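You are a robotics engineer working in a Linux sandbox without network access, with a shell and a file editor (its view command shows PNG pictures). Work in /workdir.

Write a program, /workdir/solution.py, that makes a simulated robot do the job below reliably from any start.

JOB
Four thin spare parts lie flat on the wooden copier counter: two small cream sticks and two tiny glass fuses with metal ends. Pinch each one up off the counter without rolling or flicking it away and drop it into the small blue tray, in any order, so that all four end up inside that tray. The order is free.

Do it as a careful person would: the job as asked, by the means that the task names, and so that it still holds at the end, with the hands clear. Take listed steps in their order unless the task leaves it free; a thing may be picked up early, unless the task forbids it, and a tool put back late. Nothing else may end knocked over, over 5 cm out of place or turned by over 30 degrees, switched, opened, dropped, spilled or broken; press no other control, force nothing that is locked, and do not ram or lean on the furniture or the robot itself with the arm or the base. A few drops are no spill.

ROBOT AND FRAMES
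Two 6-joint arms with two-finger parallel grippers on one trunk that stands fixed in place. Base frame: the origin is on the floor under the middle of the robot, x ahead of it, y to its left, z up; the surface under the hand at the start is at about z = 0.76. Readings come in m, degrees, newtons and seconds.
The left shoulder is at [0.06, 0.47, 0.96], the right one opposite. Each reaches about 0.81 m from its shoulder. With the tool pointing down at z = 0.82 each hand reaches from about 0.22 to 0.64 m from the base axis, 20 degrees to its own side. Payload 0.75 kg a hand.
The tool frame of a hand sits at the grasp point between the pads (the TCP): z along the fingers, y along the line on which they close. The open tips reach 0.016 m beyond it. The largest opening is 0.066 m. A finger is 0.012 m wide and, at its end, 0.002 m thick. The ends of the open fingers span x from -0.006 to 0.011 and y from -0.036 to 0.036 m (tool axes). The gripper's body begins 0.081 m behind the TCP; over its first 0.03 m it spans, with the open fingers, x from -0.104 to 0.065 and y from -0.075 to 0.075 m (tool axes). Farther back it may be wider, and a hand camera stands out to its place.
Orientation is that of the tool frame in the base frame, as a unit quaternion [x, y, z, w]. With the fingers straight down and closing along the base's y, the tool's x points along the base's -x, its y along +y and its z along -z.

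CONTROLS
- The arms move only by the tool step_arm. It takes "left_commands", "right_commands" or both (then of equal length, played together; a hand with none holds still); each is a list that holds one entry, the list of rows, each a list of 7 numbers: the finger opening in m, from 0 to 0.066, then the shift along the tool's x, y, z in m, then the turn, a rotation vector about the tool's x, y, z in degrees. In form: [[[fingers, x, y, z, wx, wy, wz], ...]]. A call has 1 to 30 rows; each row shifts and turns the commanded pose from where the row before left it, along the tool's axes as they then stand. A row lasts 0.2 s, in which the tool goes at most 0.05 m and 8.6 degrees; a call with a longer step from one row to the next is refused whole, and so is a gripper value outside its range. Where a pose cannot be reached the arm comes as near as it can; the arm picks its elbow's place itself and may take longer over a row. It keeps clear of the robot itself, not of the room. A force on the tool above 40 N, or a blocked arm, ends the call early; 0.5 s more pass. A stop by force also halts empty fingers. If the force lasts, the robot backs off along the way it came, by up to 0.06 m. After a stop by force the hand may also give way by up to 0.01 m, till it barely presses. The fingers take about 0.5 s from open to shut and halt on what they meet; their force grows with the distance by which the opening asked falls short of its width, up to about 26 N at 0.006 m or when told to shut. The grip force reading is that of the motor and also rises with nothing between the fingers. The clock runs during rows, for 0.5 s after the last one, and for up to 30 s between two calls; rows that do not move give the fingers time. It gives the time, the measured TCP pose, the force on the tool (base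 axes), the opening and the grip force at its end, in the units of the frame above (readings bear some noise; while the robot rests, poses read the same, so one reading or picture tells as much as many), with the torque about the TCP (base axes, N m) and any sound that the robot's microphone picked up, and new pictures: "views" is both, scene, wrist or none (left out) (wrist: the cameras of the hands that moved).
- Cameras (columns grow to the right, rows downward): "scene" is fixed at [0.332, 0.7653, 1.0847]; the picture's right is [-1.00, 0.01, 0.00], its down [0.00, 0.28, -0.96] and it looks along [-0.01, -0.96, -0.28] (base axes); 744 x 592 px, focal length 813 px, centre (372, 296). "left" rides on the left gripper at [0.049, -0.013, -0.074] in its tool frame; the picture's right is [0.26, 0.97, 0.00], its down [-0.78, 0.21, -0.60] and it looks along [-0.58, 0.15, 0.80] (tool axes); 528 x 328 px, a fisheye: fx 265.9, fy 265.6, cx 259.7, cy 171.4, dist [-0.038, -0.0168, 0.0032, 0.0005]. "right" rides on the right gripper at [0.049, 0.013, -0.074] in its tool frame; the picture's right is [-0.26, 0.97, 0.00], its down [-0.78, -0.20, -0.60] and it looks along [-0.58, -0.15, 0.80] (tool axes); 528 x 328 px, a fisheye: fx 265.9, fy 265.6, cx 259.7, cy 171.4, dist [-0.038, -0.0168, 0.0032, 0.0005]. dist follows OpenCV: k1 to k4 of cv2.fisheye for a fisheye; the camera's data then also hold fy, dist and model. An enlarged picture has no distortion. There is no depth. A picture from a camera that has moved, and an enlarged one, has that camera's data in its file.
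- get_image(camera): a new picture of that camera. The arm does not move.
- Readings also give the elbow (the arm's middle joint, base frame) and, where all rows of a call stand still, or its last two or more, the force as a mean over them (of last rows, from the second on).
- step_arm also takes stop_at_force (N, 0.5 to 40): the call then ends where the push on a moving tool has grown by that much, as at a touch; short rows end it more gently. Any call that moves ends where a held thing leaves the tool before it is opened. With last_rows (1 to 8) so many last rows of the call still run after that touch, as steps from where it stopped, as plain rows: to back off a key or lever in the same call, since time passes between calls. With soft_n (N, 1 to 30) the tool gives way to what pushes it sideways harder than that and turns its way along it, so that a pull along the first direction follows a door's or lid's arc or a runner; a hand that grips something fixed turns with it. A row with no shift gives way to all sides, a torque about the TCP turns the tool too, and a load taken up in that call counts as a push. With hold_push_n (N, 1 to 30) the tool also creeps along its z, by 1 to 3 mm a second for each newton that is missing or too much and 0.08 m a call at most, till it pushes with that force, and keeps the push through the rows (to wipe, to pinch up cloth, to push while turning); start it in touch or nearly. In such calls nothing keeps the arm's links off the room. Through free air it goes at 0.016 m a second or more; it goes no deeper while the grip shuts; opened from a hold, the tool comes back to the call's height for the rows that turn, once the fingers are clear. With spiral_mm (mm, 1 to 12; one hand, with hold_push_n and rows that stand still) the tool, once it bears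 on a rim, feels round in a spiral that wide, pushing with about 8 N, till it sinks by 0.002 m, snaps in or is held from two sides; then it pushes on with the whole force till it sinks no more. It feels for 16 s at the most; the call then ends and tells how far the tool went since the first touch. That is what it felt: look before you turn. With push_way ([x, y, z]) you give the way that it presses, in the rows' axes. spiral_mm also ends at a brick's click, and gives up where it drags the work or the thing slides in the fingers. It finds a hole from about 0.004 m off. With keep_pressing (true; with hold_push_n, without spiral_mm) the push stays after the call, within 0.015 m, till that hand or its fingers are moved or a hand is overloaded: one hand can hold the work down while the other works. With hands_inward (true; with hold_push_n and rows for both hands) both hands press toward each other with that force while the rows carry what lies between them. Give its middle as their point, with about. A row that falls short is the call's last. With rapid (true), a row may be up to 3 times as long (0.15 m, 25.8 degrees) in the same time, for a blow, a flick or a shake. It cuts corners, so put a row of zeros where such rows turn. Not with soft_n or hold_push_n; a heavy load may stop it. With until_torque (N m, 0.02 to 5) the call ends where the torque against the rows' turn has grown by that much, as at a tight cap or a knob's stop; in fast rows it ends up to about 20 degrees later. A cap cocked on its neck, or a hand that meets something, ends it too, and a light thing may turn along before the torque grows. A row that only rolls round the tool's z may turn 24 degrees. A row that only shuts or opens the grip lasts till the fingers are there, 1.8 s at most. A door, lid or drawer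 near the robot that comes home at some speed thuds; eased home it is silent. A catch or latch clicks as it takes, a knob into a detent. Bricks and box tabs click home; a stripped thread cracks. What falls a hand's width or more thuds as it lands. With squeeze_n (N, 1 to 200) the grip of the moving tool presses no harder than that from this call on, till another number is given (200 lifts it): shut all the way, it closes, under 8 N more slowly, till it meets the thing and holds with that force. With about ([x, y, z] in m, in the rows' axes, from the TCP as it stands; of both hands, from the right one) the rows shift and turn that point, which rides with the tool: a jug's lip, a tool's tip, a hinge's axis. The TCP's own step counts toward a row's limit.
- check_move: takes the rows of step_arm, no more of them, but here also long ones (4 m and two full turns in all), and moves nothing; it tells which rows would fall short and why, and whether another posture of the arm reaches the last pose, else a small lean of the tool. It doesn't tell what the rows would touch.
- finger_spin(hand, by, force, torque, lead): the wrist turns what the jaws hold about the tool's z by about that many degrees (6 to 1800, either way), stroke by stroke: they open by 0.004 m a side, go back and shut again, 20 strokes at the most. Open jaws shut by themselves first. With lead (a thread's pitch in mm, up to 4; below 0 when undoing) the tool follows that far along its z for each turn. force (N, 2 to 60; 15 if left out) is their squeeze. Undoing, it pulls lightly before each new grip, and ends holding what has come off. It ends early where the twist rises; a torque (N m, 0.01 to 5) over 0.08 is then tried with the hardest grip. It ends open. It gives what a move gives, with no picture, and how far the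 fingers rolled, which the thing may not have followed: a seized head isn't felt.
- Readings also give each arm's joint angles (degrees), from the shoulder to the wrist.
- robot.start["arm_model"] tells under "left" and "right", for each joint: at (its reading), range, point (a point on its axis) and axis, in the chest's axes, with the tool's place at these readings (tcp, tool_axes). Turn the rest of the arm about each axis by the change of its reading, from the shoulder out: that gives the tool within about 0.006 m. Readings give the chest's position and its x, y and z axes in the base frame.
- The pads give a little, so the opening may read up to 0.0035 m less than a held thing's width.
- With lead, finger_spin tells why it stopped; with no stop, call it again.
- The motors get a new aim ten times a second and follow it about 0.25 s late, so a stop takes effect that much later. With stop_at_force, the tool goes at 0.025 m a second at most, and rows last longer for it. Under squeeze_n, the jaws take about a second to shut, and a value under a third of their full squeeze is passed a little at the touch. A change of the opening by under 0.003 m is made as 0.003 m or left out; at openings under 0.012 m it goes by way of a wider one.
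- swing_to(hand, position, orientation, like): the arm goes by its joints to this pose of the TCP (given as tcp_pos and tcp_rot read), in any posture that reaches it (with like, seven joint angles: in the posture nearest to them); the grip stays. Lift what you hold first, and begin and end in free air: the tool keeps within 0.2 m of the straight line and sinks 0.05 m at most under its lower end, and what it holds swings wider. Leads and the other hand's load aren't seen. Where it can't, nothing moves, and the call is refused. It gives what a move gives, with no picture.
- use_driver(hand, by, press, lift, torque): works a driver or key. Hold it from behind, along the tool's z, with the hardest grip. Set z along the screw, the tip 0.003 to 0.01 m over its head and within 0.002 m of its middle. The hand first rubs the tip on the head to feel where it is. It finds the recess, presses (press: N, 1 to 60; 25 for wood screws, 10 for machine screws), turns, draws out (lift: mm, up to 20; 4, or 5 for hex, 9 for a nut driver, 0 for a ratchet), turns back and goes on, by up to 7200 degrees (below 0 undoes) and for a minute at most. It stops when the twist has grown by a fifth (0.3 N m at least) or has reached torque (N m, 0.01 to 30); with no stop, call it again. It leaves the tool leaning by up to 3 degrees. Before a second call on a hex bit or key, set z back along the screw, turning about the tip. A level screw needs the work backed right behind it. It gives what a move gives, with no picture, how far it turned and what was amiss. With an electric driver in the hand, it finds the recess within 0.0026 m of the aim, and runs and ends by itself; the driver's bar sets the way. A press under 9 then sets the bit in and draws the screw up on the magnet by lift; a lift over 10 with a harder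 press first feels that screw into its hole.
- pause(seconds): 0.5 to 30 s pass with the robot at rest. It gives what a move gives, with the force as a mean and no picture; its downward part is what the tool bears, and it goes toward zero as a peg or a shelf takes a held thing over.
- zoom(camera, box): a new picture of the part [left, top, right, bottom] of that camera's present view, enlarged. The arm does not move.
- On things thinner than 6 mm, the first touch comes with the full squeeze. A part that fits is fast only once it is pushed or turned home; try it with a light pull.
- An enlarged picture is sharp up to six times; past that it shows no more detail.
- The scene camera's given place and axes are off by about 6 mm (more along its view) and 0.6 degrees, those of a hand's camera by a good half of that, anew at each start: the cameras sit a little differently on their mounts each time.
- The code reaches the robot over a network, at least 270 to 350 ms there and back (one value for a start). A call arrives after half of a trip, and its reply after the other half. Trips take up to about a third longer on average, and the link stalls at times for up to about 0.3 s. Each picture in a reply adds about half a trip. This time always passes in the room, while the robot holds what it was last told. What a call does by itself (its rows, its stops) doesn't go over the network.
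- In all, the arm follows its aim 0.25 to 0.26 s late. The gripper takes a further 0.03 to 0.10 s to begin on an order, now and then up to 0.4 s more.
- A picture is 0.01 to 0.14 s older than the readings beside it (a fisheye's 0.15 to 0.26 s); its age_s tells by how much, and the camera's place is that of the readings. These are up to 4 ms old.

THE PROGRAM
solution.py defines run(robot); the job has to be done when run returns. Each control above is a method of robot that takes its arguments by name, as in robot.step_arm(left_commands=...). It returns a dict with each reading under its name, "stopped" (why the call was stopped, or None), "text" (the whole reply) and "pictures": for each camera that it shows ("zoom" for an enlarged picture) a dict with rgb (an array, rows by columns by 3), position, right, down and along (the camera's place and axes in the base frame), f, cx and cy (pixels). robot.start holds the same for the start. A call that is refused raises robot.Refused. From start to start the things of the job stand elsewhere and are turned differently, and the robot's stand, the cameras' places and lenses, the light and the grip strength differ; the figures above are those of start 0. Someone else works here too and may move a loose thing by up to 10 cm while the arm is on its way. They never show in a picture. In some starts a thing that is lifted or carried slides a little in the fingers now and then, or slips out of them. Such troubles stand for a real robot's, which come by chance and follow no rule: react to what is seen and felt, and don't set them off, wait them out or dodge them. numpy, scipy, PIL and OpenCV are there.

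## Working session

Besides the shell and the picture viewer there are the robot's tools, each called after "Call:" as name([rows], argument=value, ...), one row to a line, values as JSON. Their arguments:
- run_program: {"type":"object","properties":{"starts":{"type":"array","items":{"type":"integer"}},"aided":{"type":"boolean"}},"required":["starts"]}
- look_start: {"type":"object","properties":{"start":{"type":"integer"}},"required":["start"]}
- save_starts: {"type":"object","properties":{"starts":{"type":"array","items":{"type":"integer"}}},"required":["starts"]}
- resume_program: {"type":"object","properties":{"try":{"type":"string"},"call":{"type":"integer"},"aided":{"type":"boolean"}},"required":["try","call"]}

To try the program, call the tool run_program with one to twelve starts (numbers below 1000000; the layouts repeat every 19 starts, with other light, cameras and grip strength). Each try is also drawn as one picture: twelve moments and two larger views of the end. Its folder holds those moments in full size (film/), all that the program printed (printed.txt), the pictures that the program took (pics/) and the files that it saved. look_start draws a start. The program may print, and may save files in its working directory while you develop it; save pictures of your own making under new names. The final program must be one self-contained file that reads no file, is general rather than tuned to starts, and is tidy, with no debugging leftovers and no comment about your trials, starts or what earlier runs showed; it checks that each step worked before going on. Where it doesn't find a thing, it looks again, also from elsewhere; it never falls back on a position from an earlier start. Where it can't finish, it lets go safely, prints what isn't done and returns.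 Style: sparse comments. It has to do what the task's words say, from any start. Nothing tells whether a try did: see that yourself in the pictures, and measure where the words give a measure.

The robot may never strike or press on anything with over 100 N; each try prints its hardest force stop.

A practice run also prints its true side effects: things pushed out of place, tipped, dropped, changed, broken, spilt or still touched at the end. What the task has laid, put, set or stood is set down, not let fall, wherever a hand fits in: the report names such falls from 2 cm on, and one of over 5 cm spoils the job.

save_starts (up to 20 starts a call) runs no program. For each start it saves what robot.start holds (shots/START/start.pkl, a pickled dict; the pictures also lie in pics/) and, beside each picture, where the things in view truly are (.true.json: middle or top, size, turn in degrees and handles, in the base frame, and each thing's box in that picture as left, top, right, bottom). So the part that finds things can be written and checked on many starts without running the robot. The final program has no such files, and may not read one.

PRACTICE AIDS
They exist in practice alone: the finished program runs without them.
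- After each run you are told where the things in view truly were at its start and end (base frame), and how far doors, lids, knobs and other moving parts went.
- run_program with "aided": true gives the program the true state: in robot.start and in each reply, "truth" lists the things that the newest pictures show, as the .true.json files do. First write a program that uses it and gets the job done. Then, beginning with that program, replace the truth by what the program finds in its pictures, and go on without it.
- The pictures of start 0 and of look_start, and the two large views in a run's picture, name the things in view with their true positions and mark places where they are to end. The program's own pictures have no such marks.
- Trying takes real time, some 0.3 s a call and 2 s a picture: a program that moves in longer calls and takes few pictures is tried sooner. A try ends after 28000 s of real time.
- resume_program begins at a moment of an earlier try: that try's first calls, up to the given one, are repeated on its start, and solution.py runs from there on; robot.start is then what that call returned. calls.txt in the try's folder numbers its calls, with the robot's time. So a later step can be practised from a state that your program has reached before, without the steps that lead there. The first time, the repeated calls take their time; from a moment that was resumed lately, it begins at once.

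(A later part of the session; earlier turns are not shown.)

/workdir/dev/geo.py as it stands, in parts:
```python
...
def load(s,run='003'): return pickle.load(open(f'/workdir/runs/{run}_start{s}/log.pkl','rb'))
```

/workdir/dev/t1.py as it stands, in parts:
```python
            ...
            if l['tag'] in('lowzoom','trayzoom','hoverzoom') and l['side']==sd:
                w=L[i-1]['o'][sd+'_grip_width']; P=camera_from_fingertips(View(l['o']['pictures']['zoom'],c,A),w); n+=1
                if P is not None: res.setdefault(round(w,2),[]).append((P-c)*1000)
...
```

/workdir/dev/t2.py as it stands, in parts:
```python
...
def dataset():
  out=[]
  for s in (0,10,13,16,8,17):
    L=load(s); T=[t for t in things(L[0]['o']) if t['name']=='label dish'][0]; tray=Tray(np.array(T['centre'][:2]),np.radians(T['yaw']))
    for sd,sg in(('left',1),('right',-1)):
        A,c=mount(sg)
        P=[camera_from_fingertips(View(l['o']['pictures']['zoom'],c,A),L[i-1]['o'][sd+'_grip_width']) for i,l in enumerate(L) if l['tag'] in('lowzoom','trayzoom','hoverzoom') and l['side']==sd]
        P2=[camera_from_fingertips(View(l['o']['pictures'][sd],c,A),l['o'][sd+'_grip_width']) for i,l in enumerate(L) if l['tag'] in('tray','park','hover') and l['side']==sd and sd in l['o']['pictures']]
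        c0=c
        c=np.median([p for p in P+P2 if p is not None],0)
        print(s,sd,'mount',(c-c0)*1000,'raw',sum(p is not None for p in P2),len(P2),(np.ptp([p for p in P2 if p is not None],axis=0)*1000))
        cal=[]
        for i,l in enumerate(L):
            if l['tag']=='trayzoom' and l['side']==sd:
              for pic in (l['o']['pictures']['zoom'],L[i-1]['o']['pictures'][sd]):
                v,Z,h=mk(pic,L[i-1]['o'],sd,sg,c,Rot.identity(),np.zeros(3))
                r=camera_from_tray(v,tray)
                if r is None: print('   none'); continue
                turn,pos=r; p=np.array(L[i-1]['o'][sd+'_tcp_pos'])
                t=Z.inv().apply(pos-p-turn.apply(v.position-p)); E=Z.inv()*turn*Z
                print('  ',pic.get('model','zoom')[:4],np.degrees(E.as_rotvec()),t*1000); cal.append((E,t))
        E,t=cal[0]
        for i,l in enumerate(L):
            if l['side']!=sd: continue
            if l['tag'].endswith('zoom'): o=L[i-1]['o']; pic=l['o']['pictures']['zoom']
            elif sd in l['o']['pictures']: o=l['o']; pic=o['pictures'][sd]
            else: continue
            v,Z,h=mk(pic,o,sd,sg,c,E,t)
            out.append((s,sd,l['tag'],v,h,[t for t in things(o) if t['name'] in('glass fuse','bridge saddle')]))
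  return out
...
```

View /workdir/pics/m1.png

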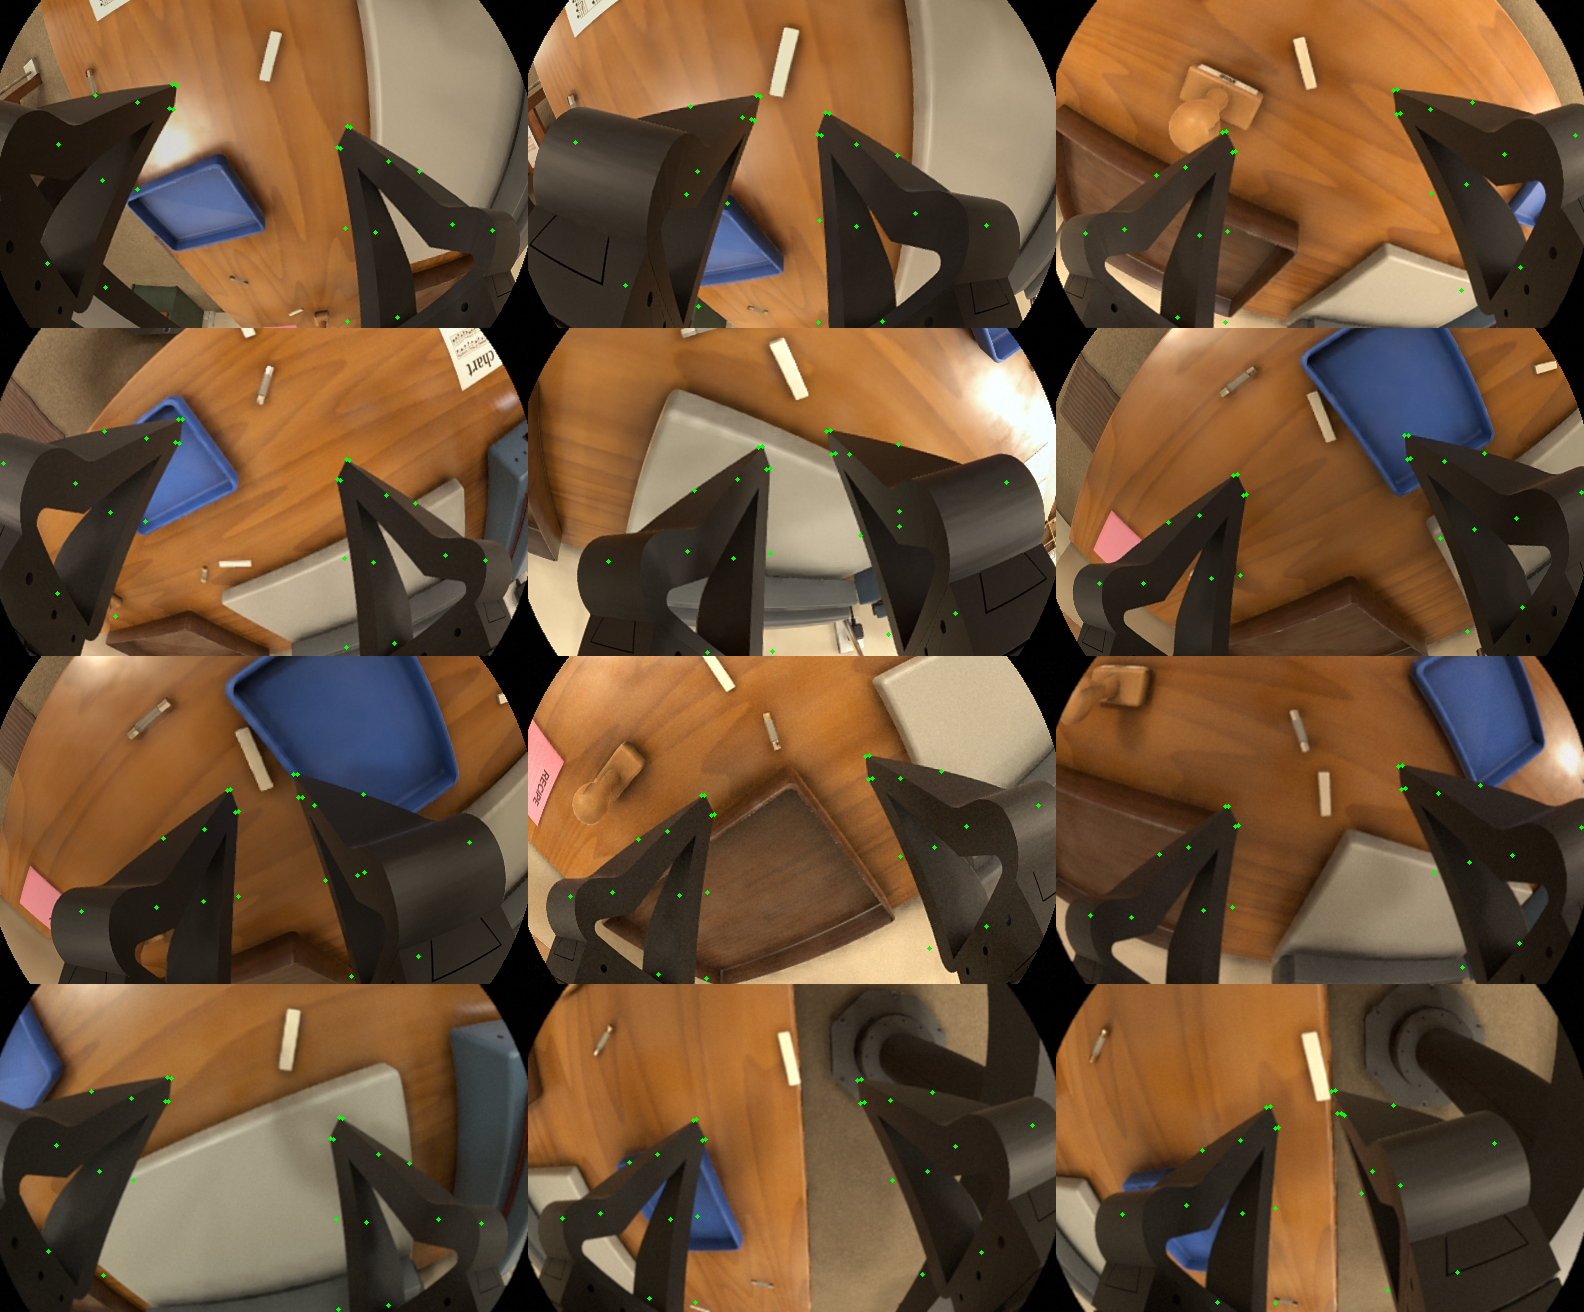

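```bash
cd /workdir; cat > src/a_head.py <<'E'
"""Pinch two sticks and two fuses off the counter and drop them into the blue tray.

The tray is the gauge for each hand's camera, the fingertips are measured in the
same camera, and every pinch is lined up by sight and finished by touch.
"""
from dataclasses import dataclass
from itertools import product

import cv2
import numpy as np
from scipy.optimize import least_squares
from scipy.spatial.transform import Rotation as Rot

COUNTER = 0.76
AREA = np.array([[0.22, -0.50], [0.72, 0.46]])
PARTS = 4
SIZES = {"stick": np.array([0.040, 0.008, 0.004]), "fuse": np.array([0.032, 0.0065, 0.0065])}
TRAY_HALF = np.array([0.065, 0.050])
TRAY_CORNER, TRAY_WALL, TRAY_FLOOR, TRAY_RIM = 0.008, 0.008, 0.004, 0.020

OPEN, SQUEEZE = 0.066, 10
TRAVEL, CARRY = 0.12, 0.045
EASY_REACH, FULL_REACH = 0.555, 0.578
UPPER_ARM, FOREARM, HAND = 0.3059, 0.2999, 0.1997
PINCH_POINT = np.array([0.005, 0.0, 0.016])
# How far each joint rests from its command after rising and after falling.
JOINT_LAG = np.radians([[-0.1, -1.7, -0.55, -0.1, 0.0, -0.07], [0.2, 0.3, 0.15, 0.1, 0.3, 0.3]])
UP = np.array([0.0, 0.0, 1.0])
DOWN = Rot.from_quat([0, 1, 0, 0])


class Setback(Exception):
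    """A step didn't work out."""


def unit(angle):
    return np.stack([np.cos(angle), np.sin(angle)], -1)


def turn2(angle):
    return np.array([unit(angle), unit(angle + np.pi / 2)]).T


def swing(angle):
    return Rot.from_rotvec(np.multiply.outer(angle, UP))


def wrap(angle, period=2 * np.pi):
    return (angle + period / 2) % period - period / 2


def above(xy, height=0.0):
    xy = np.asarray(xy, float)
    return np.concatenate([xy, np.full(xy.shape[:-1] + (1,), COUNTER + height)], -1)


def grid(centre, half, step, yaw=0.0):
    u, v = (np.arange(-round(h / step), round(h / step) + 1) * step for h in half)
    return centre + np.dstack(np.meshgrid(u, v, indexing="ij")) @ turn2(yaw).T


def box_distance(xy, centre, yaw, half, corner=0.0):
    """Signed distance from points to a rounded rectangle."""
    d = np.abs((xy - centre) @ turn2(yaw)) - half + corner
    return np.linalg.norm(np.maximum(d, 0), axis=-1) + np.minimum(d.max(-1), 0) - corner


def hull_distance(corners, points):
    """Signed distance from points to the convex hull of the corners."""
    a = corners[cv2.convexHull(corners.astype(np.float32), returnPoints=False)[:, 0]]
    edge = np.roll(a, -1, 0) - a
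    length = np.linalg.norm(edge, axis=1)
    keep = length > 1e-6 * length.max()
    normal = edge[keep, ::-1] * [1, -1] / length[keep, None]
    return (points @ normal.T - (a[keep] * normal).sum(1)).max(-1)


def finger_points(opening, side, heights):
    """Points on one finger, in the hand frame (the tool's axes, origin between the tips)."""
    return np.array([[x, side * (opening / 2 + y), -h] for h in heights
                     for x in np.linspace(0.005 + 0.17 * h, -0.005 - min(0.5 * h, 0.035), 4)
                     for y in (0.1 * h, 0.0015 + min(0.5 * h, 0.028))])


@dataclass(eq=False)
class Part:
    xy: np.ndarray
    yaw: float
    kind: str
    misfit: float = 0.0

    @property
    def size(self):
        return SIZES[self.kind]

    def distance(self, xy):
        return box_distance(xy, self.xy, self.yaw, self.size[:2] / 2)

    def points(self):
        outline = np.array(list(product(np.linspace(-0.5, 0.5, 5), (-0.5, 0.5)))) * self.size[:2]
        return above(self.xy + outline @ turn2(self.yaw).T)


@dataclass(eq=False)
class Tray:
    xy: np.ndarray
    yaw: float

    def distance(self, xy):
        return box_distance(xy, self.xy, self.yaw, TRAY_HALF, TRAY_CORNER)

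    def hull(self):
        points = []
        for z, inset in ((0, 0.0026), (0.0008, 0.0008), (0.0026, 0), (0.0174, 0), (0.0192, 0.0008), (0.02, 0.0026)):
            for k, signs in enumerate(((1, 1), (-1, 1), (-1, -1), (1, -1))):
                arc = unit(np.pi / 2 * (k + np.linspace(0, 1, 5))) * (TRAY_CORNER - inset)
                points.append(above(self.xy + (signs * (TRAY_HALF - TRAY_CORNER) + arc) @ turn2(self.yaw).T, z))
        return np.vstack(points)


E
cat > src/b_vision.py <<'E'
class View:
    """A picture with its camera's pose; 'fingers' are point sets that hide the room."""

    def __init__(self, picture, position=None, axes=None, fingers=()):
        self.picture, self.rgb, self.fingers = picture, picture["rgb"], fingers
        self.position = np.array(picture["position"]) if position is None else position
        self.axes = np.array([picture[k] for k in ("right", "down", "along")]).T if axes is None else axes

    def project(self, points):
        p, q = self.picture, (points - self.position) @ self.axes
        r = np.maximum(np.hypot(q[..., 0], q[..., 1]), 1e-9)
        if p.get("model") == "fisheye":
            angle = np.minimum(np.arctan2(r, q[..., 2]), 1.4)
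            scale = angle * (1 + sum(k * angle ** (2 * i + 2) for i, k in enumerate(p["dist"]))) / r
        else:
            scale = 1 / np.maximum(q[..., 2], 1e-3)
        return q[..., :2] * scale[..., None] * [p["f"], p.get("fy", p["f"])] + [p["cx"], p["cy"]]

    def rays(self, points):
        q = (points - self.position) @ self.axes
        return q[..., :2] / np.maximum(q[..., 2:], 1e-3)

    def sample(self, points):
        """Colours at a grid of points, and which of them the camera really sees."""
        uv, rays = self.project(points), self.rays(points)
        seen = ((uv > 1) & (uv < np.array(self.rgb.shape[1::-1]) - 1)).all(-1) & (np.linalg.norm(rays, axis=-1) < 1.5)
        for finger in self.fingers:
            seen &= hull_distance(self.rays(finger), rays) > 0.01
        return pixels(self.rgb, uv), seen

    def box(self, points):
        """The part of the picture that holds these points."""
        uv, size = self.project(points), np.array(self.rgb.shape[1::-1])
        low = np.clip(uv.min(0), 0, size - 40)
        return [int(k) for k in (*low, *np.clip(uv.max(0), low + 40, size))]


def pixels(image, uv):
    uv = (uv - 0.5).astype(np.float32)
    return cv2.remap(image.astype(np.float32), uv[..., 0], uv[..., 1], cv2.INTER_LINEAR,
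                     borderMode=cv2.BORDER_REPLICATE)


def is_blue(rgb):
    return (rgb[..., 2] > 1.35 * rgb[..., 0] + 6) & (rgb[..., 2] > 1.2 * rgb[..., 1])


def is_wood(rgb):
    r, g, b = np.moveaxis(rgb, -1, 0)
    return (b < 0.55 * r) & (g < 0.8 * r) & (g > b) & (r > 45)


def top_view(view, xy, height=0.003):
    """Brightness (played down, as shadows change it), blue over red and green over red on a level grid."""
    rgb, seen = view.sample(above(xy, height))
    r, g, b = np.moveaxis(np.log(rgb + 10), -1, 0)
    image = np.stack([0.15 * (r + g + b), b - r, g - r], -1)
    if seen.any():
        image[~seen] = np.median(image[seen], 0)
    return image, seen


def bar_response(image):
    """How much a short pale bar at each millimetre differs from what lies on its four sides."""
    size = image.shape[1::-1]
    side = int(np.hypot(*size)) + 1
    best, best_yaw = np.zeros((2,) + image.shape[:2], np.float32)
    for yaw in range(0, 180, 10):
        warp = cv2.getRotationMatrix2D(((size[0] - 1) / 2, (size[1] - 1) / 2), -yaw, 1)
        warp[:, 2] += (side - np.array(size)) / 2
        turned = cv2.warpAffine(image, warp, (side, side), borderMode=cv2.BORDER_REPLICATE)
        core, flank, end = (cv2.blur(turned, k) for k in ((5, 19), (2, 19), (5, 3)))
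        flanks = [np.linalg.norm(core - np.roll(flank, k, 1), axis=-1) for k in (-7, 6)]
        ends = [np.linalg.norm(core - np.roll(end, k, 0), axis=-1) for k in (-23, 23)]
        score = np.minimum(np.minimum(*flanks), 0.7 * np.minimum(*ends) + 0.3 * np.maximum(*ends))
        score *= (core[..., 1] > -0.8) & (core[..., 1] < 0.1)
        score = cv2.warpAffine(score, warp, size, flags=cv2.INTER_LINEAR | cv2.WARP_INVERSE_MAP)
        best_yaw[score > best] = np.radians(yaw)
        best = np.maximum(best, score)
    return best, best_yaw


def edge_pair(profile, step):
    """Middle and spacing of the two edges that enclose the profile's centre."""
    smooth = cv2.GaussianBlur(profile, (1, 0), 0, sigmaY=0.0004 / step)
    strength = np.linalg.norm(np.gradient(smooth, axis=0), axis=-1)
    at = (np.arange(len(profile)) - (len(profile) - 1) / 2) * step
    spacing, middle = at[None] - at[:, None], (at[None] + at[:, None]) / 2
    score = (np.outer(strength, strength) + 1e-9) * ((spacing >= 0.0045) & (spacing <= 0.012) & (abs(middle) <= 0.003))
    i = np.unravel_index(score.argmax(), score.shape)
    return middle[i], spacing[i]


def measure_part(view, xy, yaw, step=0.00025):
    """Exact pose and kind of a bar, and how far it is from the size and colour of that kind."""
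    def patch():
        return top_view(view, grid(xy, (0.03, 0.012), step, yaw))

    def span(middle, at, half):
        return slice(middle + round((at - half) / step), middle + round((at + half) / step) + 1)

    m, n, arm = round(0.03 / step), round(0.012 / step), 0.005
    for _ in range(4):
        image, seen = patch()
        (a, wa), (b, wb) = (edge_pair(image[span(m, s, arm)].mean(0), step) for s in (-arm, arm))
        xy, yaw, width = xy + unit(yaw + np.pi / 2) * (a + b) / 2, yaw + 0.4 * (b - a) / arm, (wa + wb) / 2
        image, seen = patch()
        along = image[:, span(n, 0, 0.0015)].mean(1)
        flanks = [image[:, span(n, s * (width / 2 + 0.002), 0.0005)].mean(1) for s in (-1, 1)]
        contrast = np.minimum(*(np.linalg.norm(along - f, axis=1) for f in flanks))
        full = np.median(contrast[span(m, 0, 0.006)])
        inside = np.minimum(contrast / max(full, 0.05), 1) - 0.45
        low, high = m - np.cumsum(inside[m::-1]).argmax(), m + np.cumsum(inside[m:]).argmax()
        xy, length = xy + unit(yaw) * ((low + high) / 2 - m) * step, (high - low) * step
        arm = float(np.clip(length / 4 - 0.001, 0.004, 0.008))
    body, ground = np.median(along[span(m, 0, 0.006)], 0), np.median(np.vstack(flanks), 0)
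    red = (body[0] - ground[0]) / 0.45 - (body[1:] - ground[1:]).sum() / 3
    part = Part(xy, wrap(yaw, np.pi), "stick" if red + 25 * (length - 0.036) > 0.3 or red > 0.45 else "fuse")
    missing = part.size[0] - length
    hidden = [not seen[span(end, 0, 0.001), n].all() for end in np.clip([low, high], 4, 2 * m - 4)]
    if any(hidden) and 0 < missing < 0.6 * part.size[0]:
        part.xy = xy + unit(yaw) * (hidden[1] - hidden[0]) * missing / 2
        missing = min(missing, 0.004)
    ray = above(xy) - view.position
    slant = abs(ray[:2] @ unit(yaw + np.pi / 2) / ray[2])
    apparent = part.size[1] + part.size[2] * slant if part.kind == "stick" else 0.006 * np.hypot(1, slant)
    part.misfit = max(abs(missing) / 0.007, abs(width - apparent) / 0.003, 0.3 / max(full, 0.01),
                      abs(body[1] + 0.33) / 0.3, -red / 0.3)
    part.dbg = (length * 1000, width * 1000, full, red, body[1], ground[1], hidden[0] + hidden[1])
    return part


def find_parts(view, centre, half):
    xy = grid(centre, half, 0.001)
    image, seen = top_view(view, xy)
    response, yaws = bar_response(image)
    response[~seen] = 0
    parts = []
    for _ in range(25):
        i = np.unravel_index(response.argmax(), response.shape)
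        if response[i] < 0.22:
            break
        part = measure_part(view, xy[i], float(yaws[i]))
        response[box_distance(xy, xy[i], yaws[i], np.array([0.016, 0.004])) < 0] = 0
        if part.misfit < 1 and all(p.distance(part.xy) > 0.001 for p in parts):
            parts.append(part)
            response[part.distance(xy) < 0.001] = 0
    return parts


def match_tray(view, guess=None, step=0.002):
    """Rough pose of the tray from its colour; what the camera can't see is left to the guess."""
    xy = grid(AREA.mean(0), np.ptp(AREA, axis=0) / 2, step)
    rgb, seen = view.sample(above(xy, TRAY_RIM / 2))
    blue = is_blue(rgb) & seen
    if blue.sum() * step ** 2 < 0.002:
        return None
    evidence = blue.astype(np.float32) - (is_wood(rgb) & seen)
    local, best = grid(np.zeros(2), (0.082, 0.082), step), (0.15, None)
    for yaw in np.radians(np.arange(0, 180, 4)) + (guess.yaw if guess else 0):
        shape = (Tray(np.zeros(2), yaw).distance(local) < 0).astype(np.float32)
        score = cv2.filter2D(evidence, -1, shape / shape.sum(), borderType=cv2.BORDER_CONSTANT)
        if guess:
            score -= 0.5 * np.minimum(np.linalg.norm(xy - guess.xy, axis=-1), 0.1)
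            score -= 0.02 * abs(wrap(yaw - guess.yaw, np.pi))
        i = np.unravel_index(score.argmax(), score.shape)
        if score[i] > best[0]:
            best = score[i], Tray(xy[i], yaw)
    return best[1]


def tray_outline(view, tray):
    """Pixels where the tray's blue meets the counter."""
    blue = cv2.morphologyEx(is_blue(view.rgb.astype(np.float32)).astype(np.uint8), cv2.MORPH_OPEN, np.ones((3, 3)))
    corners = view.project(tray.hull())
    contours = [c[:, 0] + 0.5 for c in cv2.findContours(blue, cv2.RETR_EXTERNAL, cv2.CHAIN_APPROX_NONE)[0]
                if len(c) > 40 and hull_distance(corners, c[:, 0].mean(0)) < 0]
    if not contours:
        return np.zeros((0, 2))
    points = np.vstack(contours)
    tangent = np.vstack([np.roll(c, -4, 0) - np.roll(c, 4, 0) for c in contours])
    normal = tangent[:, ::-1] * [-1, 1] / np.maximum(np.linalg.norm(tangent, axis=1), 1)[:, None]
    points, normal = points[::3], normal[::3]
    across = pixels(view.rgb, points[:, None] + np.linspace(-4, 4, 33)[:, None] * normal[:, None])
    blueness = across[..., 2] - across[..., 0]
    inner, outer = blueness[:, :3].mean(1), blueness[:, -3:].mean(1)
    share = np.clip((blueness - outer[:, None]) / np.maximum(inner - outer, 1)[:, None], 0, 1)
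    points = points + normal * (0.25 * (share.sum(1) - 0.5) - 4)[:, None]
    framed = ((points > 5) & (points < np.array(blue.shape[::-1]) - 5)).all(1)
    return points[framed & (inner > 10) & (outer < -30)]


def robust_fit(residuals, start):
    for loss, scale in (("soft_l1", 2.0), ("cauchy", 0.4)):
        fit = least_squares(residuals, start, loss=loss, f_scale=scale, x_scale=0.01, max_nfev=60)
        start = fit.x
    return fit


def find_tray(view, guess=None):
    rough = match_tray(view, guess)
    outline = tray_outline(view, rough) if rough else ()
    if len(outline) < 20:
        return None

    def tray(x):
        return Tray(rough.xy + x[:2], rough.yaw + 10 * x[2])

    def residuals(x):
        return np.r_[hull_distance(view.project(tray(x).hull()), outline), 100 * x]

    turns = [0] if guess else np.radians([0, 60, -60]) / 10
    return tray(min((robust_fit(residuals, [0, 0, turn]) for turn in turns), key=lambda fit: fit.cost).x)


def gauge_by_tray(view, pivot, rough):
    """The camera's tilt about the pivot, its rise and the tray that explain the outline; None if unclear."""
    outline = tray_outline(view, rough)
    if len(outline) < 100:
        return None

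    def model(x):
        tilt = Rot.from_rotvec([5 * x[0], 5 * x[1], 0])
        position = pivot + tilt.apply(view.position - pivot) + UP * x[2]
        return tilt, View(view.picture, position, tilt.as_matrix() @ view.axes), Tray(rough.xy + x[3:5], rough.yaw + 10 * x[5])

    def residuals(x):
        _, camera, tray = model(x)
        return hull_distance(camera.project(tray.hull()), outline)

    fit = robust_fit(residuals, np.zeros(6))
    tilt, camera, tray = model(fit.x)
    fitted = outline[np.abs(fit.fun) < 0.8]
    if len(fitted) < 0.7 * len(outline) or tilt.magnitude() > 0.2 or abs(fit.x[2]) > 0.03:
        return None
    middles = camera.project(above(tray.xy + unit(np.arange(4) * np.pi / 2) * TRAY_HALF @ turn2(tray.yaw).T, TRAY_RIM))
    gaps = np.linalg.norm(middles[:, None] - fitted, axis=-1).min(1)
    return (tilt, fit.x[2], tray) if gaps.max() < 0.3 * np.linalg.norm(middles[1] - middles[3]) else None


def lens_by_fingertips(view, opening, step=0.0001):
    """The camera's place in the hand frame, from a view posed in that frame; None if unclear."""
    corners = []
    for side in (-1, 1):
        corner = np.array([0.005, side * opening / 2])
        plane = grid(corner, (0.018, 0.018), step)
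        rgb, seen = view.sample(np.dstack([plane, np.zeros(plane.shape[:2])]))
        wedge = finger_points(opening, side, (0, 0.03)) - view.position
        wedge = view.position[:2] - wedge[:, :2] * view.position[2] / wedge[:, 2:]
        local = grid(corner, (0.007, 0.007), step)
        distance = hull_distance(wedge, local)
        band = (np.abs(distance) < 0.0008) & (np.linalg.norm(local - corner, axis=-1) < 0.007)
        outside, inside = band & (distance > 0), band & (distance <= 0)
        shape = (outside / outside.sum() - inside / inside.sum()).astype(np.float32)
        score = cv2.matchTemplate(np.log(rgb.max(-1) + 10), shape, cv2.TM_CCORR)
        i = np.unravel_index(score.argmax(), score.shape)
        centre = tuple(k + len(shape) // 2 for k in i)
        if score[i] < 0.4 or not seen[centre]:
            return None
        corners.append(plane[centre])
    scale = opening / (corners[1][1] - corners[0][1])
    position = np.r_[0.005, 0, 0] - (np.r_[np.mean(corners, 0), 0] - view.position) * scale
    level = abs(corners[1][0] - corners[0][0]) < 0.0005 + 0.02 * opening
    return position if level and np.linalg.norm(position - view.position) < 0.014 else None


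class Clutter:
    """The bare counter round a part, up to the first sharp edge that isn't the tray's or a part's."""
    HALF, STEP, HEIGHT = 0.07, 0.001, 0.04

    def __init__(self, view, centre, parts, tray):
        self.centre = centre
        xy = grid(centre, (self.HALF, self.HALF), self.STEP)
        image, seen = top_view(view, xy, 0.0)
        slopes = np.gradient(cv2.GaussianBlur(image * np.float32([2, 1, 1]), (0, 0), 0.8), axis=(0, 1))
        edges = (np.linalg.norm(np.concatenate(slopes, -1), axis=-1) > 0.075)
        edges &= cv2.erode(seen.astype(np.uint8), np.ones((7, 7))) > 0
        edges &= hull_distance(view.rays(tray.hull()), view.rays(above(xy))) > 0.03
        for part in parts:
            edges &= part.distance(xy) > 0.005
        edges = cv2.dilate(edges.astype(np.uint8), np.ones((2, 2)))
        middle = len(xy) // 2
        spokes = middle + np.arange(2 * middle)[:, None] * unit(np.radians(np.arange(360)))[:, None]
        hits = cv2.remap(edges, *np.float32(spokes).transpose(2, 0, 1), cv2.INTER_NEAREST)
        hits[:, -1] = 1
        free = cv2.fillPoly(np.zeros_like(edges), [np.int32(spokes[np.arange(360), hits.argmax(1)].round())], 1)
        inner, outer = (cv2.distanceTransform(mask, cv2.DIST_L2, 5) for mask in (free, 1 - free))
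        self.room = np.clip(inner - outer, -middle, middle) * self.STEP

    def clearance(self, points):
        i = np.clip(((points[..., :2] - self.centre + self.HALF) / self.STEP).round(), 0, len(self.room) - 1).astype(int)
        return np.maximum(self.room[i[..., 0], i[..., 1]], points[..., 2] - COUNTER - self.HEIGHT)


E
cd dev; sed -i 's/camera_from_fingertips/lens_by_fingertips/g' t1.py
cat > t3.py <<'E'
import sys,time
from t1 import *
D=pickle.load(open('views.pkl','rb'))
tags=sys.argv[1].split(',')
good=[]
for n,(s,sd,tag,va,h,T) in enumerate(D):
    if tag not in tags: continue
    v=View(*va); t0=time.time()
    near=tag in('hoverzoom','lowzoom','low')
    P=find_parts(v,h[:2],(0.06,0.06)) if near else find_parts(v,AREA.mean(0),np.ptp(AREA,axis=0)/2)
    line=''
    for t in T:
        c=np.array(t['centre']); vis=v.sample(c[None,None]+np.zeros((1,1,3)))[1][0,0]
        m=[p for p in P if np.linalg.norm(p.xy-c[:2])<0.02]
        if m:
            p=m[0]; P.remove(p); yaw=np.radians(t['yaw']+90); e=(p.xy-c[:2])@turn2(yaw)*1000
            ok=(p.kind=='fuse')==(t['name']=='glass fuse'); good.append(p.misfit)
            if not ok or abs(e).max()>8 or p.misfit>0.8: line+=f" | {t['name'][:5]}{'' if ok else ' KIND!'} d{np.linalg.norm(c-v.position):.2f} e{e.round(1)} yaw{np.degrees(wrap(p.yaw-yaw,np.pi)):.1f} mis{p.misfit:.1f} {np.array(p.dbg).round(2)}"
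        elif vis and (np.linalg.norm(c[:2]-h[:2])<0.05 or not near) and np.linalg.norm(c-v.position)<0.45:
            p=measure_part(v,c[:2],np.radians(t['yaw']+90))
            line+=f" | MISS {t['name'][:5]} d{np.linalg.norm(c-v.position):.2f} {np.array(p.dbg).round(2)}"
    for p in P: line+=f" | FALSE {p.xy} {p.kind} mis{p.misfit:.1f} {np.array(p.dbg).round(2)}"
    if line: print(f'{n} {s} {sd[0]} {tag} {time.time()-t0:.1f}s',line)
print(len(good),np.percentile(good,[50,90]))
E
python3 t3.py lowzoom,hoverzoom | sed 's/  */ /g'; python3 t3.py park,tray | sed 's/  */ /g'
```

```text
29 0 r lowzoom 0.2s | FALSE [ 0.52 -0.31] fuse mis0.6 [19.5 6. 0.52 0.34 -0.38 -1. 1. ]
99 13 r hoverzoom 0.4s | FALSE [ 0.41 -0.11] fuse mis0.9 [27.5 5. 0.66 -0.16 -0.61 -0.42 0. ]
150 8 l hoverzoom 0.9s | FALSE [0.28 0.16] fuse mis0.8 [28.75 8. 0.48 -0.24 -0.32 -0.55 0. ]
165 8 r lowzoom 0.1s | FALSE [ 0.57 -0.14] fuse mis0.8 [17. 6.25 0.63 -0.13 -0.57 -1.16 1. ]
63 [0.36 0.44]
0 0 l park 3.2s | MISS glass d0.34 [34. 6.5 0.62 0.04 -0.37 -1.07 0. ]
3 0 l tray 3.2s | MISS glass d0.30 [36. 5.5 0.48 -0.01 -0.4 -0.89 0. ] | MISS glass d0.28 [26.5 6.12 0.72 -0.07 -0.39 -1.1 1. ]
7 0 l tray 3.2s | FALSE [0.34 0.03] fuse mis1.0 [34. 6.5 0.32 0.25 -0.04 0.09 0. ]
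18 0 r tray 3.2s | MISS bridg d0.40 [44. 10.88 1.02 0.44 -0.29 -1.16 0. ]
20 0 r tray 3.2s | MISS glass d0.33 [37.5 5.12 0.16 -0.07 -0.42 -0.57 0. ]
22 0 r tray 3.3s | MISS bridg d0.36 [42.5 8.75 0.9 0.37 -0.27 -1.06 0. ] | MISS glass d0.29 [36.5 6.63 0.66 0.16 -0.39 -1.11 0. ]
34 10 l park 3.3s | MISS glass d0.39 [37. 6.38 0.55 0.01 -0.4 -1.01 0. ] | FALSE [0.48 0.02] fuse mis0.8 [28.5 4.5 0.8 -0.24 -0.08 -0.82 0. ] | FALSE [0.32 0.08] stick mis1.0 [47. 5.88 0.91 0.47 -0.3 -1.11 0. ]
35 10 l tray 3.2s | MISS bridg d0.33 [41.5 12. 1.01 0.37 -0.16 -0.99 1. ] | MISS glass d0.34 [33.75 6.12 0.44 -0.03 -0.39 -1.01 0. ]
37 10 l tray 3.2s | MISS bridg d0.32 [42.25 12. 0.91 0.4 -0.29 -1.07 0. ] | MISS glass d0.28 [30.75 7.25 0.66 -0.01 -0.33 -1.03 0. ]
41 10 l tray 3.2s | MISS bridg d0.28 [21. 12. 0.85 0.3 -0.2 -1.01 1. ] | MISS glass d0.29 [38.25 5.88 0.56 -0.03 -0.36 -1.01 0. ]
52 10 r tray 3.2s | MISS bridg d0.32 [22.25 9.25 0.73 0.46 -0.07 -0.47 1. ] | MISS glass d0.31 [25.25 6.5 0.59 -0.03 -0.29 -0.98 1. ] | MISS glass d0.31 [33.75 6.25 0.53 0. -0.31 -1.03 0. ]
54 10 r tray 3.2s | MISS bridg d0.32 [40.25 9.5 0.62 0.35 -0.04 -0.6 0. ] | MISS glass d0.30 [33. 5.5 0.41 -0.01 -0.31 -0.75 0. ]
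56 10 r tray 3.3s | MISS glass d0.32 [32.5 6.25 0.59 0.03 -0.32 -0.97 0. ]
58 10 r tray 3.2s | MISS bridg d0.26 [24.75 9.13 0.6 0.45 -0.03 -0.47 1. ] | MISS glass d0.26 [32.5 7.12 0.67 -0. -0.29 -1. 0. ]
69 13 l tray 3.2s | MISS bridg d0.28 [51.25 4.87 0.91 0.35 -0.17 -0.56 0. ] | MISS glass d0.28 [33. 6. 0.9 0.04 -0.38 -1.26 0. ] | MISS glass d0.29 [30. 6.12 0.68 0.04 -0.39 -1.12 0. ]
71 13 l tray 3.1s | bridg d0.25 e[-3. -0.8] yaw-3.8 mis1.0 [47. 9.63 0.75 0.47 -0.36 -0.97 1. ]
73 13 l tray 3.2s | MISS bridg d0.28 [46.25 4.88 0.92 0.41 -0.19 -0.09 0. ] | MISS glass d0.30 [35.5 5.12 0.48 -0.04 -0.39 -0.93 0. ] | FALSE [ 0.5 -0.01] fuse mis1.0 [38.75 5. 0.59 -0.05 -0.33 -0.15 0. ]
75 13 l tray 3.2s | MISS bridg d0.22 [52.75 7.75 0.09 0.27 -0.16 -0.16 0. ] | MISS glass d0.24 [32.75 5.5 0.66 -0. -0.38 -1.08 0. ]
85 13 r park 3.1s | MISS bridg d0.39 [50.75 5.38 0.43 -0.04 -0.5 -0.39 0. ] | MISS glass d0.36 [34.5 6. 0.69 0.08 -0.4 -1.14 0. ]
88 13 r tray 3.1s | MISS glass d0.34 [36. 7.5 0.46 -0.05 -0.42 -0.95 0. ]
90 13 r tray 3.2s | MISS bridg d0.25 [56.5 9.63 0.8 0.41 -0.39 -0.95 0. ] | MISS glass d0.26 [34.5 5.5 0.48 -0.02 -0.39 -0.88 0. ]
92 13 r tray 3.1s | MISS bridg d0.27 [27.75 6.63 0.94 0.48 -0.37 -1.16 0. ] | MISS bridg d0.19 [27.75 8.25 0.76 0.57 -0.41 -0.91 1. ]
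102 16 l park 3.1s | MISS glass d0.37 [26.25 8.5 0.78 0.06 -0.4 -1.25 1. ]
103 16 l tray 3.1s | MISS bridg d0.36 [43. 11.38 0.94 0.36 -0.26 -1.15 0. ]
107 16 l tray 3.1s | FALSE [0.34 0.07] fuse mis0.6 [13. 5.38 0.62 0.14 -0.32 0.34 1. ]
109 16 l tray 3.1s | MISS bridg d0.31 [44. 11.75 0.95 0.36 -0.26 -1.13 0. ] | FALSE [ 0.32 -0.06] fuse mis0.8 [26.75 4.5 0.68 0.35 -0.2 0.21 0. ]
120 16 r tray 3.1s | MISS glass d0.42 [34.5 5.5 0.61 0.09 -0.39 -1.11 0. ] | glass d0.36 e[0.6 0.7] yaw3.9 mis0.8 [37.75 5.62 0.7 0.24 -0.4 -1.1 0. ]
124 16 r tray 3.2s | bridg KIND! d0.35 e[-0.9 -3.6] yaw-5.3 mis0.9 [27.5 9.5 0.86 0.41 -0.34 -1.09 1. ]
126 16 r tray 3.2s | MISS glass d0.37 [40.75 5.5 0.61 0.04 -0.4 -1.07 0. ]
136 8 l park 3.1s | MISS glass d0.35 [33.25 6.12 0.55 -0.01 -0.39 -1.01 0. ]
137 8 l tray 3.1s | MISS bridg d0.36 [40. 4.5 0.37 -0.01 -0.66 -1.01 0. ] | MISS glass d0.35 [32.5 4.5 0.35 -0.07 -0.75 -1.04 0. ]
139 8 l tray 3.1s | MISS glass d0.32 [31.75 6.5 0.26 -0.03 -0.38 -0.86 0. ] | MISS glass d0.33 [32. 9.63 0.64 0.09 -0.32 -0.97 1. ]
141 8 l tray 3.2s | MISS bridg d0.33 [43. 4.5 0.31 0.07 -0.56 -1.01 0. ] | MISS glass d0.33 [19.25 10.75 0.74 0.13 -0.28 -1.07 1. ]
143 8 l tray 3.1s | MISS bridg d0.30 [42. 12. 0.55 0.46 -0.36 -0.87 0. ] | MISS glass d0.30 [35.25 11.25 0.47 0.09 -0.34 -0.95 0. ]
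154 8 r tray 3.2s | MISS bridg d0.38 [42. 12. 0.6 0.43 -0.36 -0.9 0. ] | MISS bridg d0.31 [42.25 11.25 0.78 0.54 -0.39 -1.06 0. ] | MISS glass d0.29 [33.5 6.25 0.47 0.12 -0.36 -1.01 0. ]
156 8 r tray 3.2s | MISS bridg d0.37 [21. 12. 0.53 0.4 -0.35 -0.92 1. ] | MISS glass d0.38 [39. 4.88 0.08 -0.18 -0.38 -0.38 0. ] | FALSE [ 0.44 -0.12] fuse mis0.7 [28.5 4.5 0.8 -0.04 -0.11 0.46 1. ]
158 8 r tray 3.1s | MISS bridg d0.33 [42. 12. 0.81 0.51 -0.34 -1.06 0. ] | MISS bridg d0.32 [43. 12. 0.72 0.5 -0.38 -1.06 0. ] | MISS glass d0.32 [33.5 9.62 0.64 0.13 -0.34 -0.97 1. ]
160 8 r tray 3.1s | MISS bridg d0.33 [34.25 12. 0.55 0.46 -0.36 -0.9 1. ] | MISS bridg d0.26 [42.75 11.75 0.79 0.51 -0.39 -1.08 0. ]
170 17 l park 3.1s | MISS bridg d0.43 [47.75 11.38 0.71 0.43 -0.31 -0.96 0. ] | MISS glass d0.37 [33.5 7.5 0.55 0.05 -0.36 -0.93 0. ]
171 17 l tray 3.1s | MISS bridg d0.33 [39.25 12. 0.76 0.61 -0.29 -0.91 1. ] | MISS bridg d0.31 [42. 10.37 0.52 0.59 -0.19 -0.77 0. ] | MISS glass d0.35 [27. 10.88 0.77 0.07 -0.31 -1.18 1. ]
175 17 l tray 3.1s | MISS bridg d0.33 [42.5 10.25 0.55 0.59 -0.18 -0.69 0. ]
177 17 l tray 3.1s | MISS bridg d0.27 [41.25 10.38 0.6 0.65 -0.16 -0.76 0. ] | MISS glass d0.30 [18.75 10.62 0.71 0.07 -0.3 -1.14 1. ]
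187 17 r park 3.0s | FALSE [0.42 0.01] fuse mis0.9 [18. 7.25 0.39 -0.26 -0.34 -0.78 1. ]
188 17 r tray 3.0s | MISS glass d0.29 [32.5 6.75 0.52 0.1 -0.34 -1.03 1. ]
190 17 r tray 3.1s | MISS bridg d0.44 [36.25 4.5 0.29 0.02 -0.62 -0.85 1. ] | MISS glass d0.32 [30.25 6.5 0.2 -0. -0.35 -0.58 0. ]
192 17 r tray 3.1s | MISS bridg d0.26 [41. 9.5 0.58 0.53 -0.18 -0.82 0. ]
42 [0.44 0.75]
```

```bash
cd /workdir; ls -la src; python3 - <<'E'
import re
s=open('src/b_vision.py').read()
old=s[s.index("        core, flank, end = (cv2.blur"):s.index("        score = cv2.warpAffine(score")]
new='''        core, flank, end = (cv2.blur(turned, k) for k in ((5, 19), (2, 19), (5, 3)))
        flanks = [np.roll(flank, k, 1) for k in (-7, 6)]
        sides = [np.linalg.norm(core - f, axis=-1) for f in flanks]
        ends = [np.linalg.norm(core - np.roll(end, k, 0), axis=-1) for k in (-23, 23)]
        score = np.minimum(np.minimum(*sides), 0.7 * np.minimum(*ends) + 0.3 * np.maximum(*ends))
        on_wood = np.logical_or(*((f[..., 1] < core[..., 1] - 0.2) & (core[..., 0] > f[..., 0] - 0.03) for f in flanks))
        score *= on_wood & (core[..., 1] > -0.8) & (core[..., 1] < 0)
'''
s=s.replace(old,new)
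s=s.replace('''    part.misfit = max(abs(missing) / 0.007, abs(width - apparent) / 0.003, 0.3 / max(full, 0.01),
''','''    blur = np.linalg.norm(ray) / view.picture["f"]
    part.misfit = max(abs(missing) / (0.005 + 3 * blur), abs(width - apparent) / (0.002 + 2 * blur), 0.3 / max(full, 0.01),
''')
s=s.replace("(spacing <= 0.012)","(spacing <= 0.014)").replace("for _ in range(25):","for _ in range(40):")
open('src/b_vision.py','w').write(s)
E
cd dev; python3 t3.py lowzoom,hoverzoom | sed 's/  */ /g'; python3 t3.py park,tray | sed 's/  */ /g'
```

```text
total 28
drwxr-xr-x 2 agent agent  4096 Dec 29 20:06 .
drwxr-xr-x 8 agent agent  4096 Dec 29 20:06 ..
-rw-r--r-- 1 agent agent  4052 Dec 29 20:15 a_head.py
-rw-r--r-- 1 agent agent 14803 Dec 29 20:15 b_vision.py
29 0 r lowzoom 0.2s | FALSE [ 0.52 -0.31] fuse mis0.7 [19.5 6. 0.52 0.34 -0.38 -1. 1. ]
97 13 r lowzoom 1.2s | FALSE [ 0.41 -0.11] fuse mis1.0 [26.5 4.5 0.65 -0.14 -0.35 -0.23 0. ]
165 8 r lowzoom 0.1s | FALSE [ 0.57 -0.14] fuse mis0.8 [17. 6.25 0.63 -0.13 -0.57 -1.16 1. ]
63 [0.36 0.44]
1 0 l tray 4.5s | FALSE [0.49 0.28] fuse mis0.9 [24.5 5.5 0.89 0.29 -0.26 -1.12 0. ] | FALSE [0.37 0.1 ] fuse mis0.6 [13. 5. 0.52 0.22 -0.31 0.53 1. ]
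3 0 l tray 4.5s | MISS glass d0.30 [36. 5.5 0.48 -0.01 -0.4 -0.89 0. ] | FALSE [0.35 0.08] stick mis0.6 [35. 7.75 0.52 0.4 -0.19 0.41 1. ]
5 0 l tray 4.4s | FALSE [0.35 0.06] stick mis0.9 [44.5 7. 0.51 0.9 -0.07 -0.07 0. ]
7 0 l tray 4.4s | FALSE [0.34 0.03] fuse mis1.0 [34. 6.5 0.32 0.25 -0.04 0.09 0. ] | FALSE [ 0.52 -0.32] stick mis0.6 [34. 6.75 0.47 0.47 -0.4 -0.93 0. ]
20 0 r tray 4.4s | MISS glass d0.33 [37.5 5.12 0.16 -0.07 -0.42 -0.57 0. ]
34 10 l park 4.5s | MISS glass d0.39 [37. 6.38 0.55 0.01 -0.4 -1.01 0. ] | FALSE [0.48 0.02] fuse mis0.8 [28.5 4.5 0.8 -0.24 -0.08 -0.82 0. ] | FALSE [0.32 0.08] stick mis0.7 [47. 5.88 0.91 0.47 -0.3 -1.11 0. ] | FALSE [ 0.48 -0.05] fuse mis0.7 [39.25 4.5 0.86 0.08 -0.17 -0.28 0. ]
35 10 l tray 4.5s | FALSE [ 0.52 -0.31] stick mis0.6 [33.5 7.88 0.51 0.53 -0.33 -0.94 0. ]
37 10 l tray 4.4s | FALSE [ 0.52 -0.32] stick mis0.6 [33. 7.75 0.49 0.46 -0.31 -0.93 1. ]
41 10 l tray 4.2s | bridg KIND! d0.28 e[ 4.8 -1.5] yaw-4.7 mis1.0 [21. 12.88 0.92 0.3 -0.2 -1.01 1. ]
51 10 r park 4.2s | FALSE [ 0.47 -0.06] fuse mis0.9 [16.75 9.25 0.46 0.44 -0.61 0.6 1. ]
52 10 r tray 4.4s | bridg d0.32 e[ 0.6 -3.8] yaw-2.5 mis0.9 [22.25 9.25 0.73 0.46 -0.07 -0.47 1. ] | FALSE [0.62 0.45] fuse mis1.0 [27. 4.5 0.5 -0.29 -0.37 -0.19 0. ]
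54 10 r tray 4.4s | bridg d0.32 e[ 4.1 -1. ] yaw0.3 mis1.0 [40.5 9.5 0.61 0.35 -0.04 -0.6 0. ] | MISS glass d0.30 [33. 5.5 0.41 -0.01 -0.31 -0.75 0. ]
56 10 r tray 4.2s | FALSE [0.61 0.25] fuse mis0.4 [35.5 4.75 0.75 0.06 -0.37 -1.05 1. ]
58 10 r tray 4.2s | MISS bridg d0.26 [24.75 9.13 0.6 0.45 -0.03 -0.47 1. ]
69 13 l tray 4.4s | MISS bridg d0.28 [51.25 4.87 0.91 0.35 -0.17 -0.56 0. ]
71 13 l tray 4.4s | bridg d0.25 e[-2.7 -0.8] yaw-3.1 mis0.9 [46.75 9.63 0.74 0.47 -0.36 -0.98 1. ] | FALSE [0.57 0.45] fuse mis0.8 [23.25 4.5 0.47 0.05 -0.4 -0.25 0. ]
73 13 l tray 4.5s | MISS bridg d0.28 [46.25 4.88 0.92 0.41 -0.19 -0.09 0. ] | FALSE [ 0.45 -0.01] fuse mis0.7 [32.75 4.5 0.5 -0.22 -0.52 -0.44 0. ]
75 13 l tray 4.3s | MISS bridg d0.22 [52.75 7.75 0.09 0.27 -0.16 -0.16 0. ]
88 13 r tray 4.4s | FALSE [0.54 0.39] fuse mis0.7 [35.5 4.5 0.45 0.06 -0.55 -0.55 0. ]
90 13 r tray 4.5s | MISS bridg d0.25 [56.5 9.63 0.8 0.41 -0.39 -0.95 0. ] | MISS glass d0.26 [34.5 5.5 0.48 -0.02 -0.39 -0.88 0. ]
102 16 l park 4.8s | FALSE [ 0.41 -0.04] fuse mis0.9 [23.5 4.5 0.6 -0.28 -0.06 -1.08 1. ] | FALSE [0.54 0.37] fuse mis1.0 [41.25 4.5 0.66 -0.29 -0.58 -1.16 0. ]
105 16 l tray 4.6s | FALSE [ 0.47 -0.27] stick mis0.7 [46.75 8.62 0.41 0.14 -0.45 -0.94 1. ]
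107 16 l tray 4.5s | FALSE [0.34 0.07] fuse mis0.5 [13. 5.38 0.62 0.14 -0.32 0.34 1. ]
109 16 l tray 4.6s | FALSE [ 0.32 -0.06] fuse mis0.7 [26.75 4.5 0.68 0.35 -0.2 0.21 0. ]
120 16 r tray 4.4s | FALSE [ 0.28 -0.01] fuse mis0.8 [24.25 6.38 0.38 0.13 -0.28 0.08 1. ]
122 16 r tray 4.4s | FALSE [ 0.32 -0.05] fuse mis0.7 [31.5 4.75 1.04 0.33 -0.54 0.41 0. ]
124 16 r tray 4.5s | bridg KIND! d0.35 e[-0.9 -3.6] yaw-5.3 mis0.6 [27.5 9.5 0.86 0.41 -0.34 -1.09 1. ]
126 16 r tray 4.6s | glass d0.37 e[ 1. -1.7] yaw-3.3 mis1.0 [41. 5.63 0.6 0.04 -0.4 -1.07 0. ]
136 8 l park 4.4s | MISS glass d0.35 [33.25 6.12 0.55 -0.01 -0.39 -1.01 0. ] | FALSE [ 0.48 -0.08] fuse mis0.9 [28.75 4.5 0.68 -0.26 -0.1 -0.9 0. ]
137 8 l tray 4.4s | MISS bridg d0.36 [43.5 13.75 0.72 0.46 -0.36 -1.01 0. ]
139 8 l tray 4.4s | glass d0.32 e[ 3.1 -4. ] yaw10.0 mis0.9 [31.25 6.87 0.32 -0.02 -0.38 -0.87 0. ] | FALSE [0.54 0.36] fuse mis0.6 [35.25 4.5 0.48 0.12 -0.44 -0.37 1. ]
141 8 l tray 4.3s | MISS bridg d0.33 [43. 4.5 0.31 0.07 -0.56 -1.01 0. ]
143 8 l tray 4.3s | MISS bridg d0.30 [42. 14. 0.69 0.48 -0.36 -0.98 0. ] | MISS glass d0.30 [35. 11.12 0.48 0.09 -0.34 -0.94 0. ]
154 8 r tray 4.6s | MISS bridg d0.38 [41.5 14. 0.75 0.44 -0.36 -1. 0. ] | FALSE [0.58 0.23] fuse mis0.8 [28. 4.5 0.36 0.08 -0.57 -1.07 0. ]
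156 8 r tray 4.5s | MISS bridg d0.37 [21. 12.5 0.56 0.4 -0.35 -0.92 1. ] | MISS glass d0.38 [39. 4.88 0.08 -0.18 -0.38 -0.38 0. ] | FALSE [ 0.44 -0.12] fuse mis0.7 [28.5 4.5 0.8 -0.04 -0.11 0.46 1. ]
158 8 r tray 4.4s | MISS bridg d0.32 [43. 12.25 0.73 0.5 -0.38 -1.06 0. ] | FALSE [ 0.37 -0.04] fuse mis0.6 [30.25 4.5 0.74 0.1 -0.16 -0.18 0. ]
160 8 r tray 4.7s | MISS bridg d0.33 [34. 13.75 0.67 0.45 -0.36 -0.99 1. ] | FALSE [0.54 0.28] fuse mis0.8 [36. 4.5 0.51 0.02 -0.52 -0.65 0. ]
170 17 l park 4.8s | MISS bridg d0.43 [47.75 11.38 0.71 0.43 -0.31 -0.96 0. ] | FALSE [ 0.49 -0.08] fuse mis1.0 [25. 4.5 0.44 0.22 -0.09 0.06 0. ] | FALSE [0.32 0.12] stick mis0.6 [45.75 8. 0.96 0.49 -0.26 -1.09 0. ]
171 17 l tray 4.6s | FALSE [0.51 0.04] fuse mis0.9 [39.5 4.5 0.93 -0. -0.17 -0.18 0. ]
175 17 l tray 4.7s | FALSE [ 0.62 -0.06] fuse mis0.8 [27. 4.5 0.37 -0. -0.55 -1.01 0. ]
187 17 r park 4.7s | FALSE [0.42 0.01] fuse mis0.9 [19. 7. 0.33 -0.25 -0.26 -0.68 1. ]
190 17 r tray 4.7s | MISS bridg d0.44 [36.25 4.5 0.29 0.02 -0.62 -0.85 1. ] | MISS glass d0.32 [30.25 6.5 0.2 -0. -0.35 -0.58 0. ]
91 [0.46 0.73]
```

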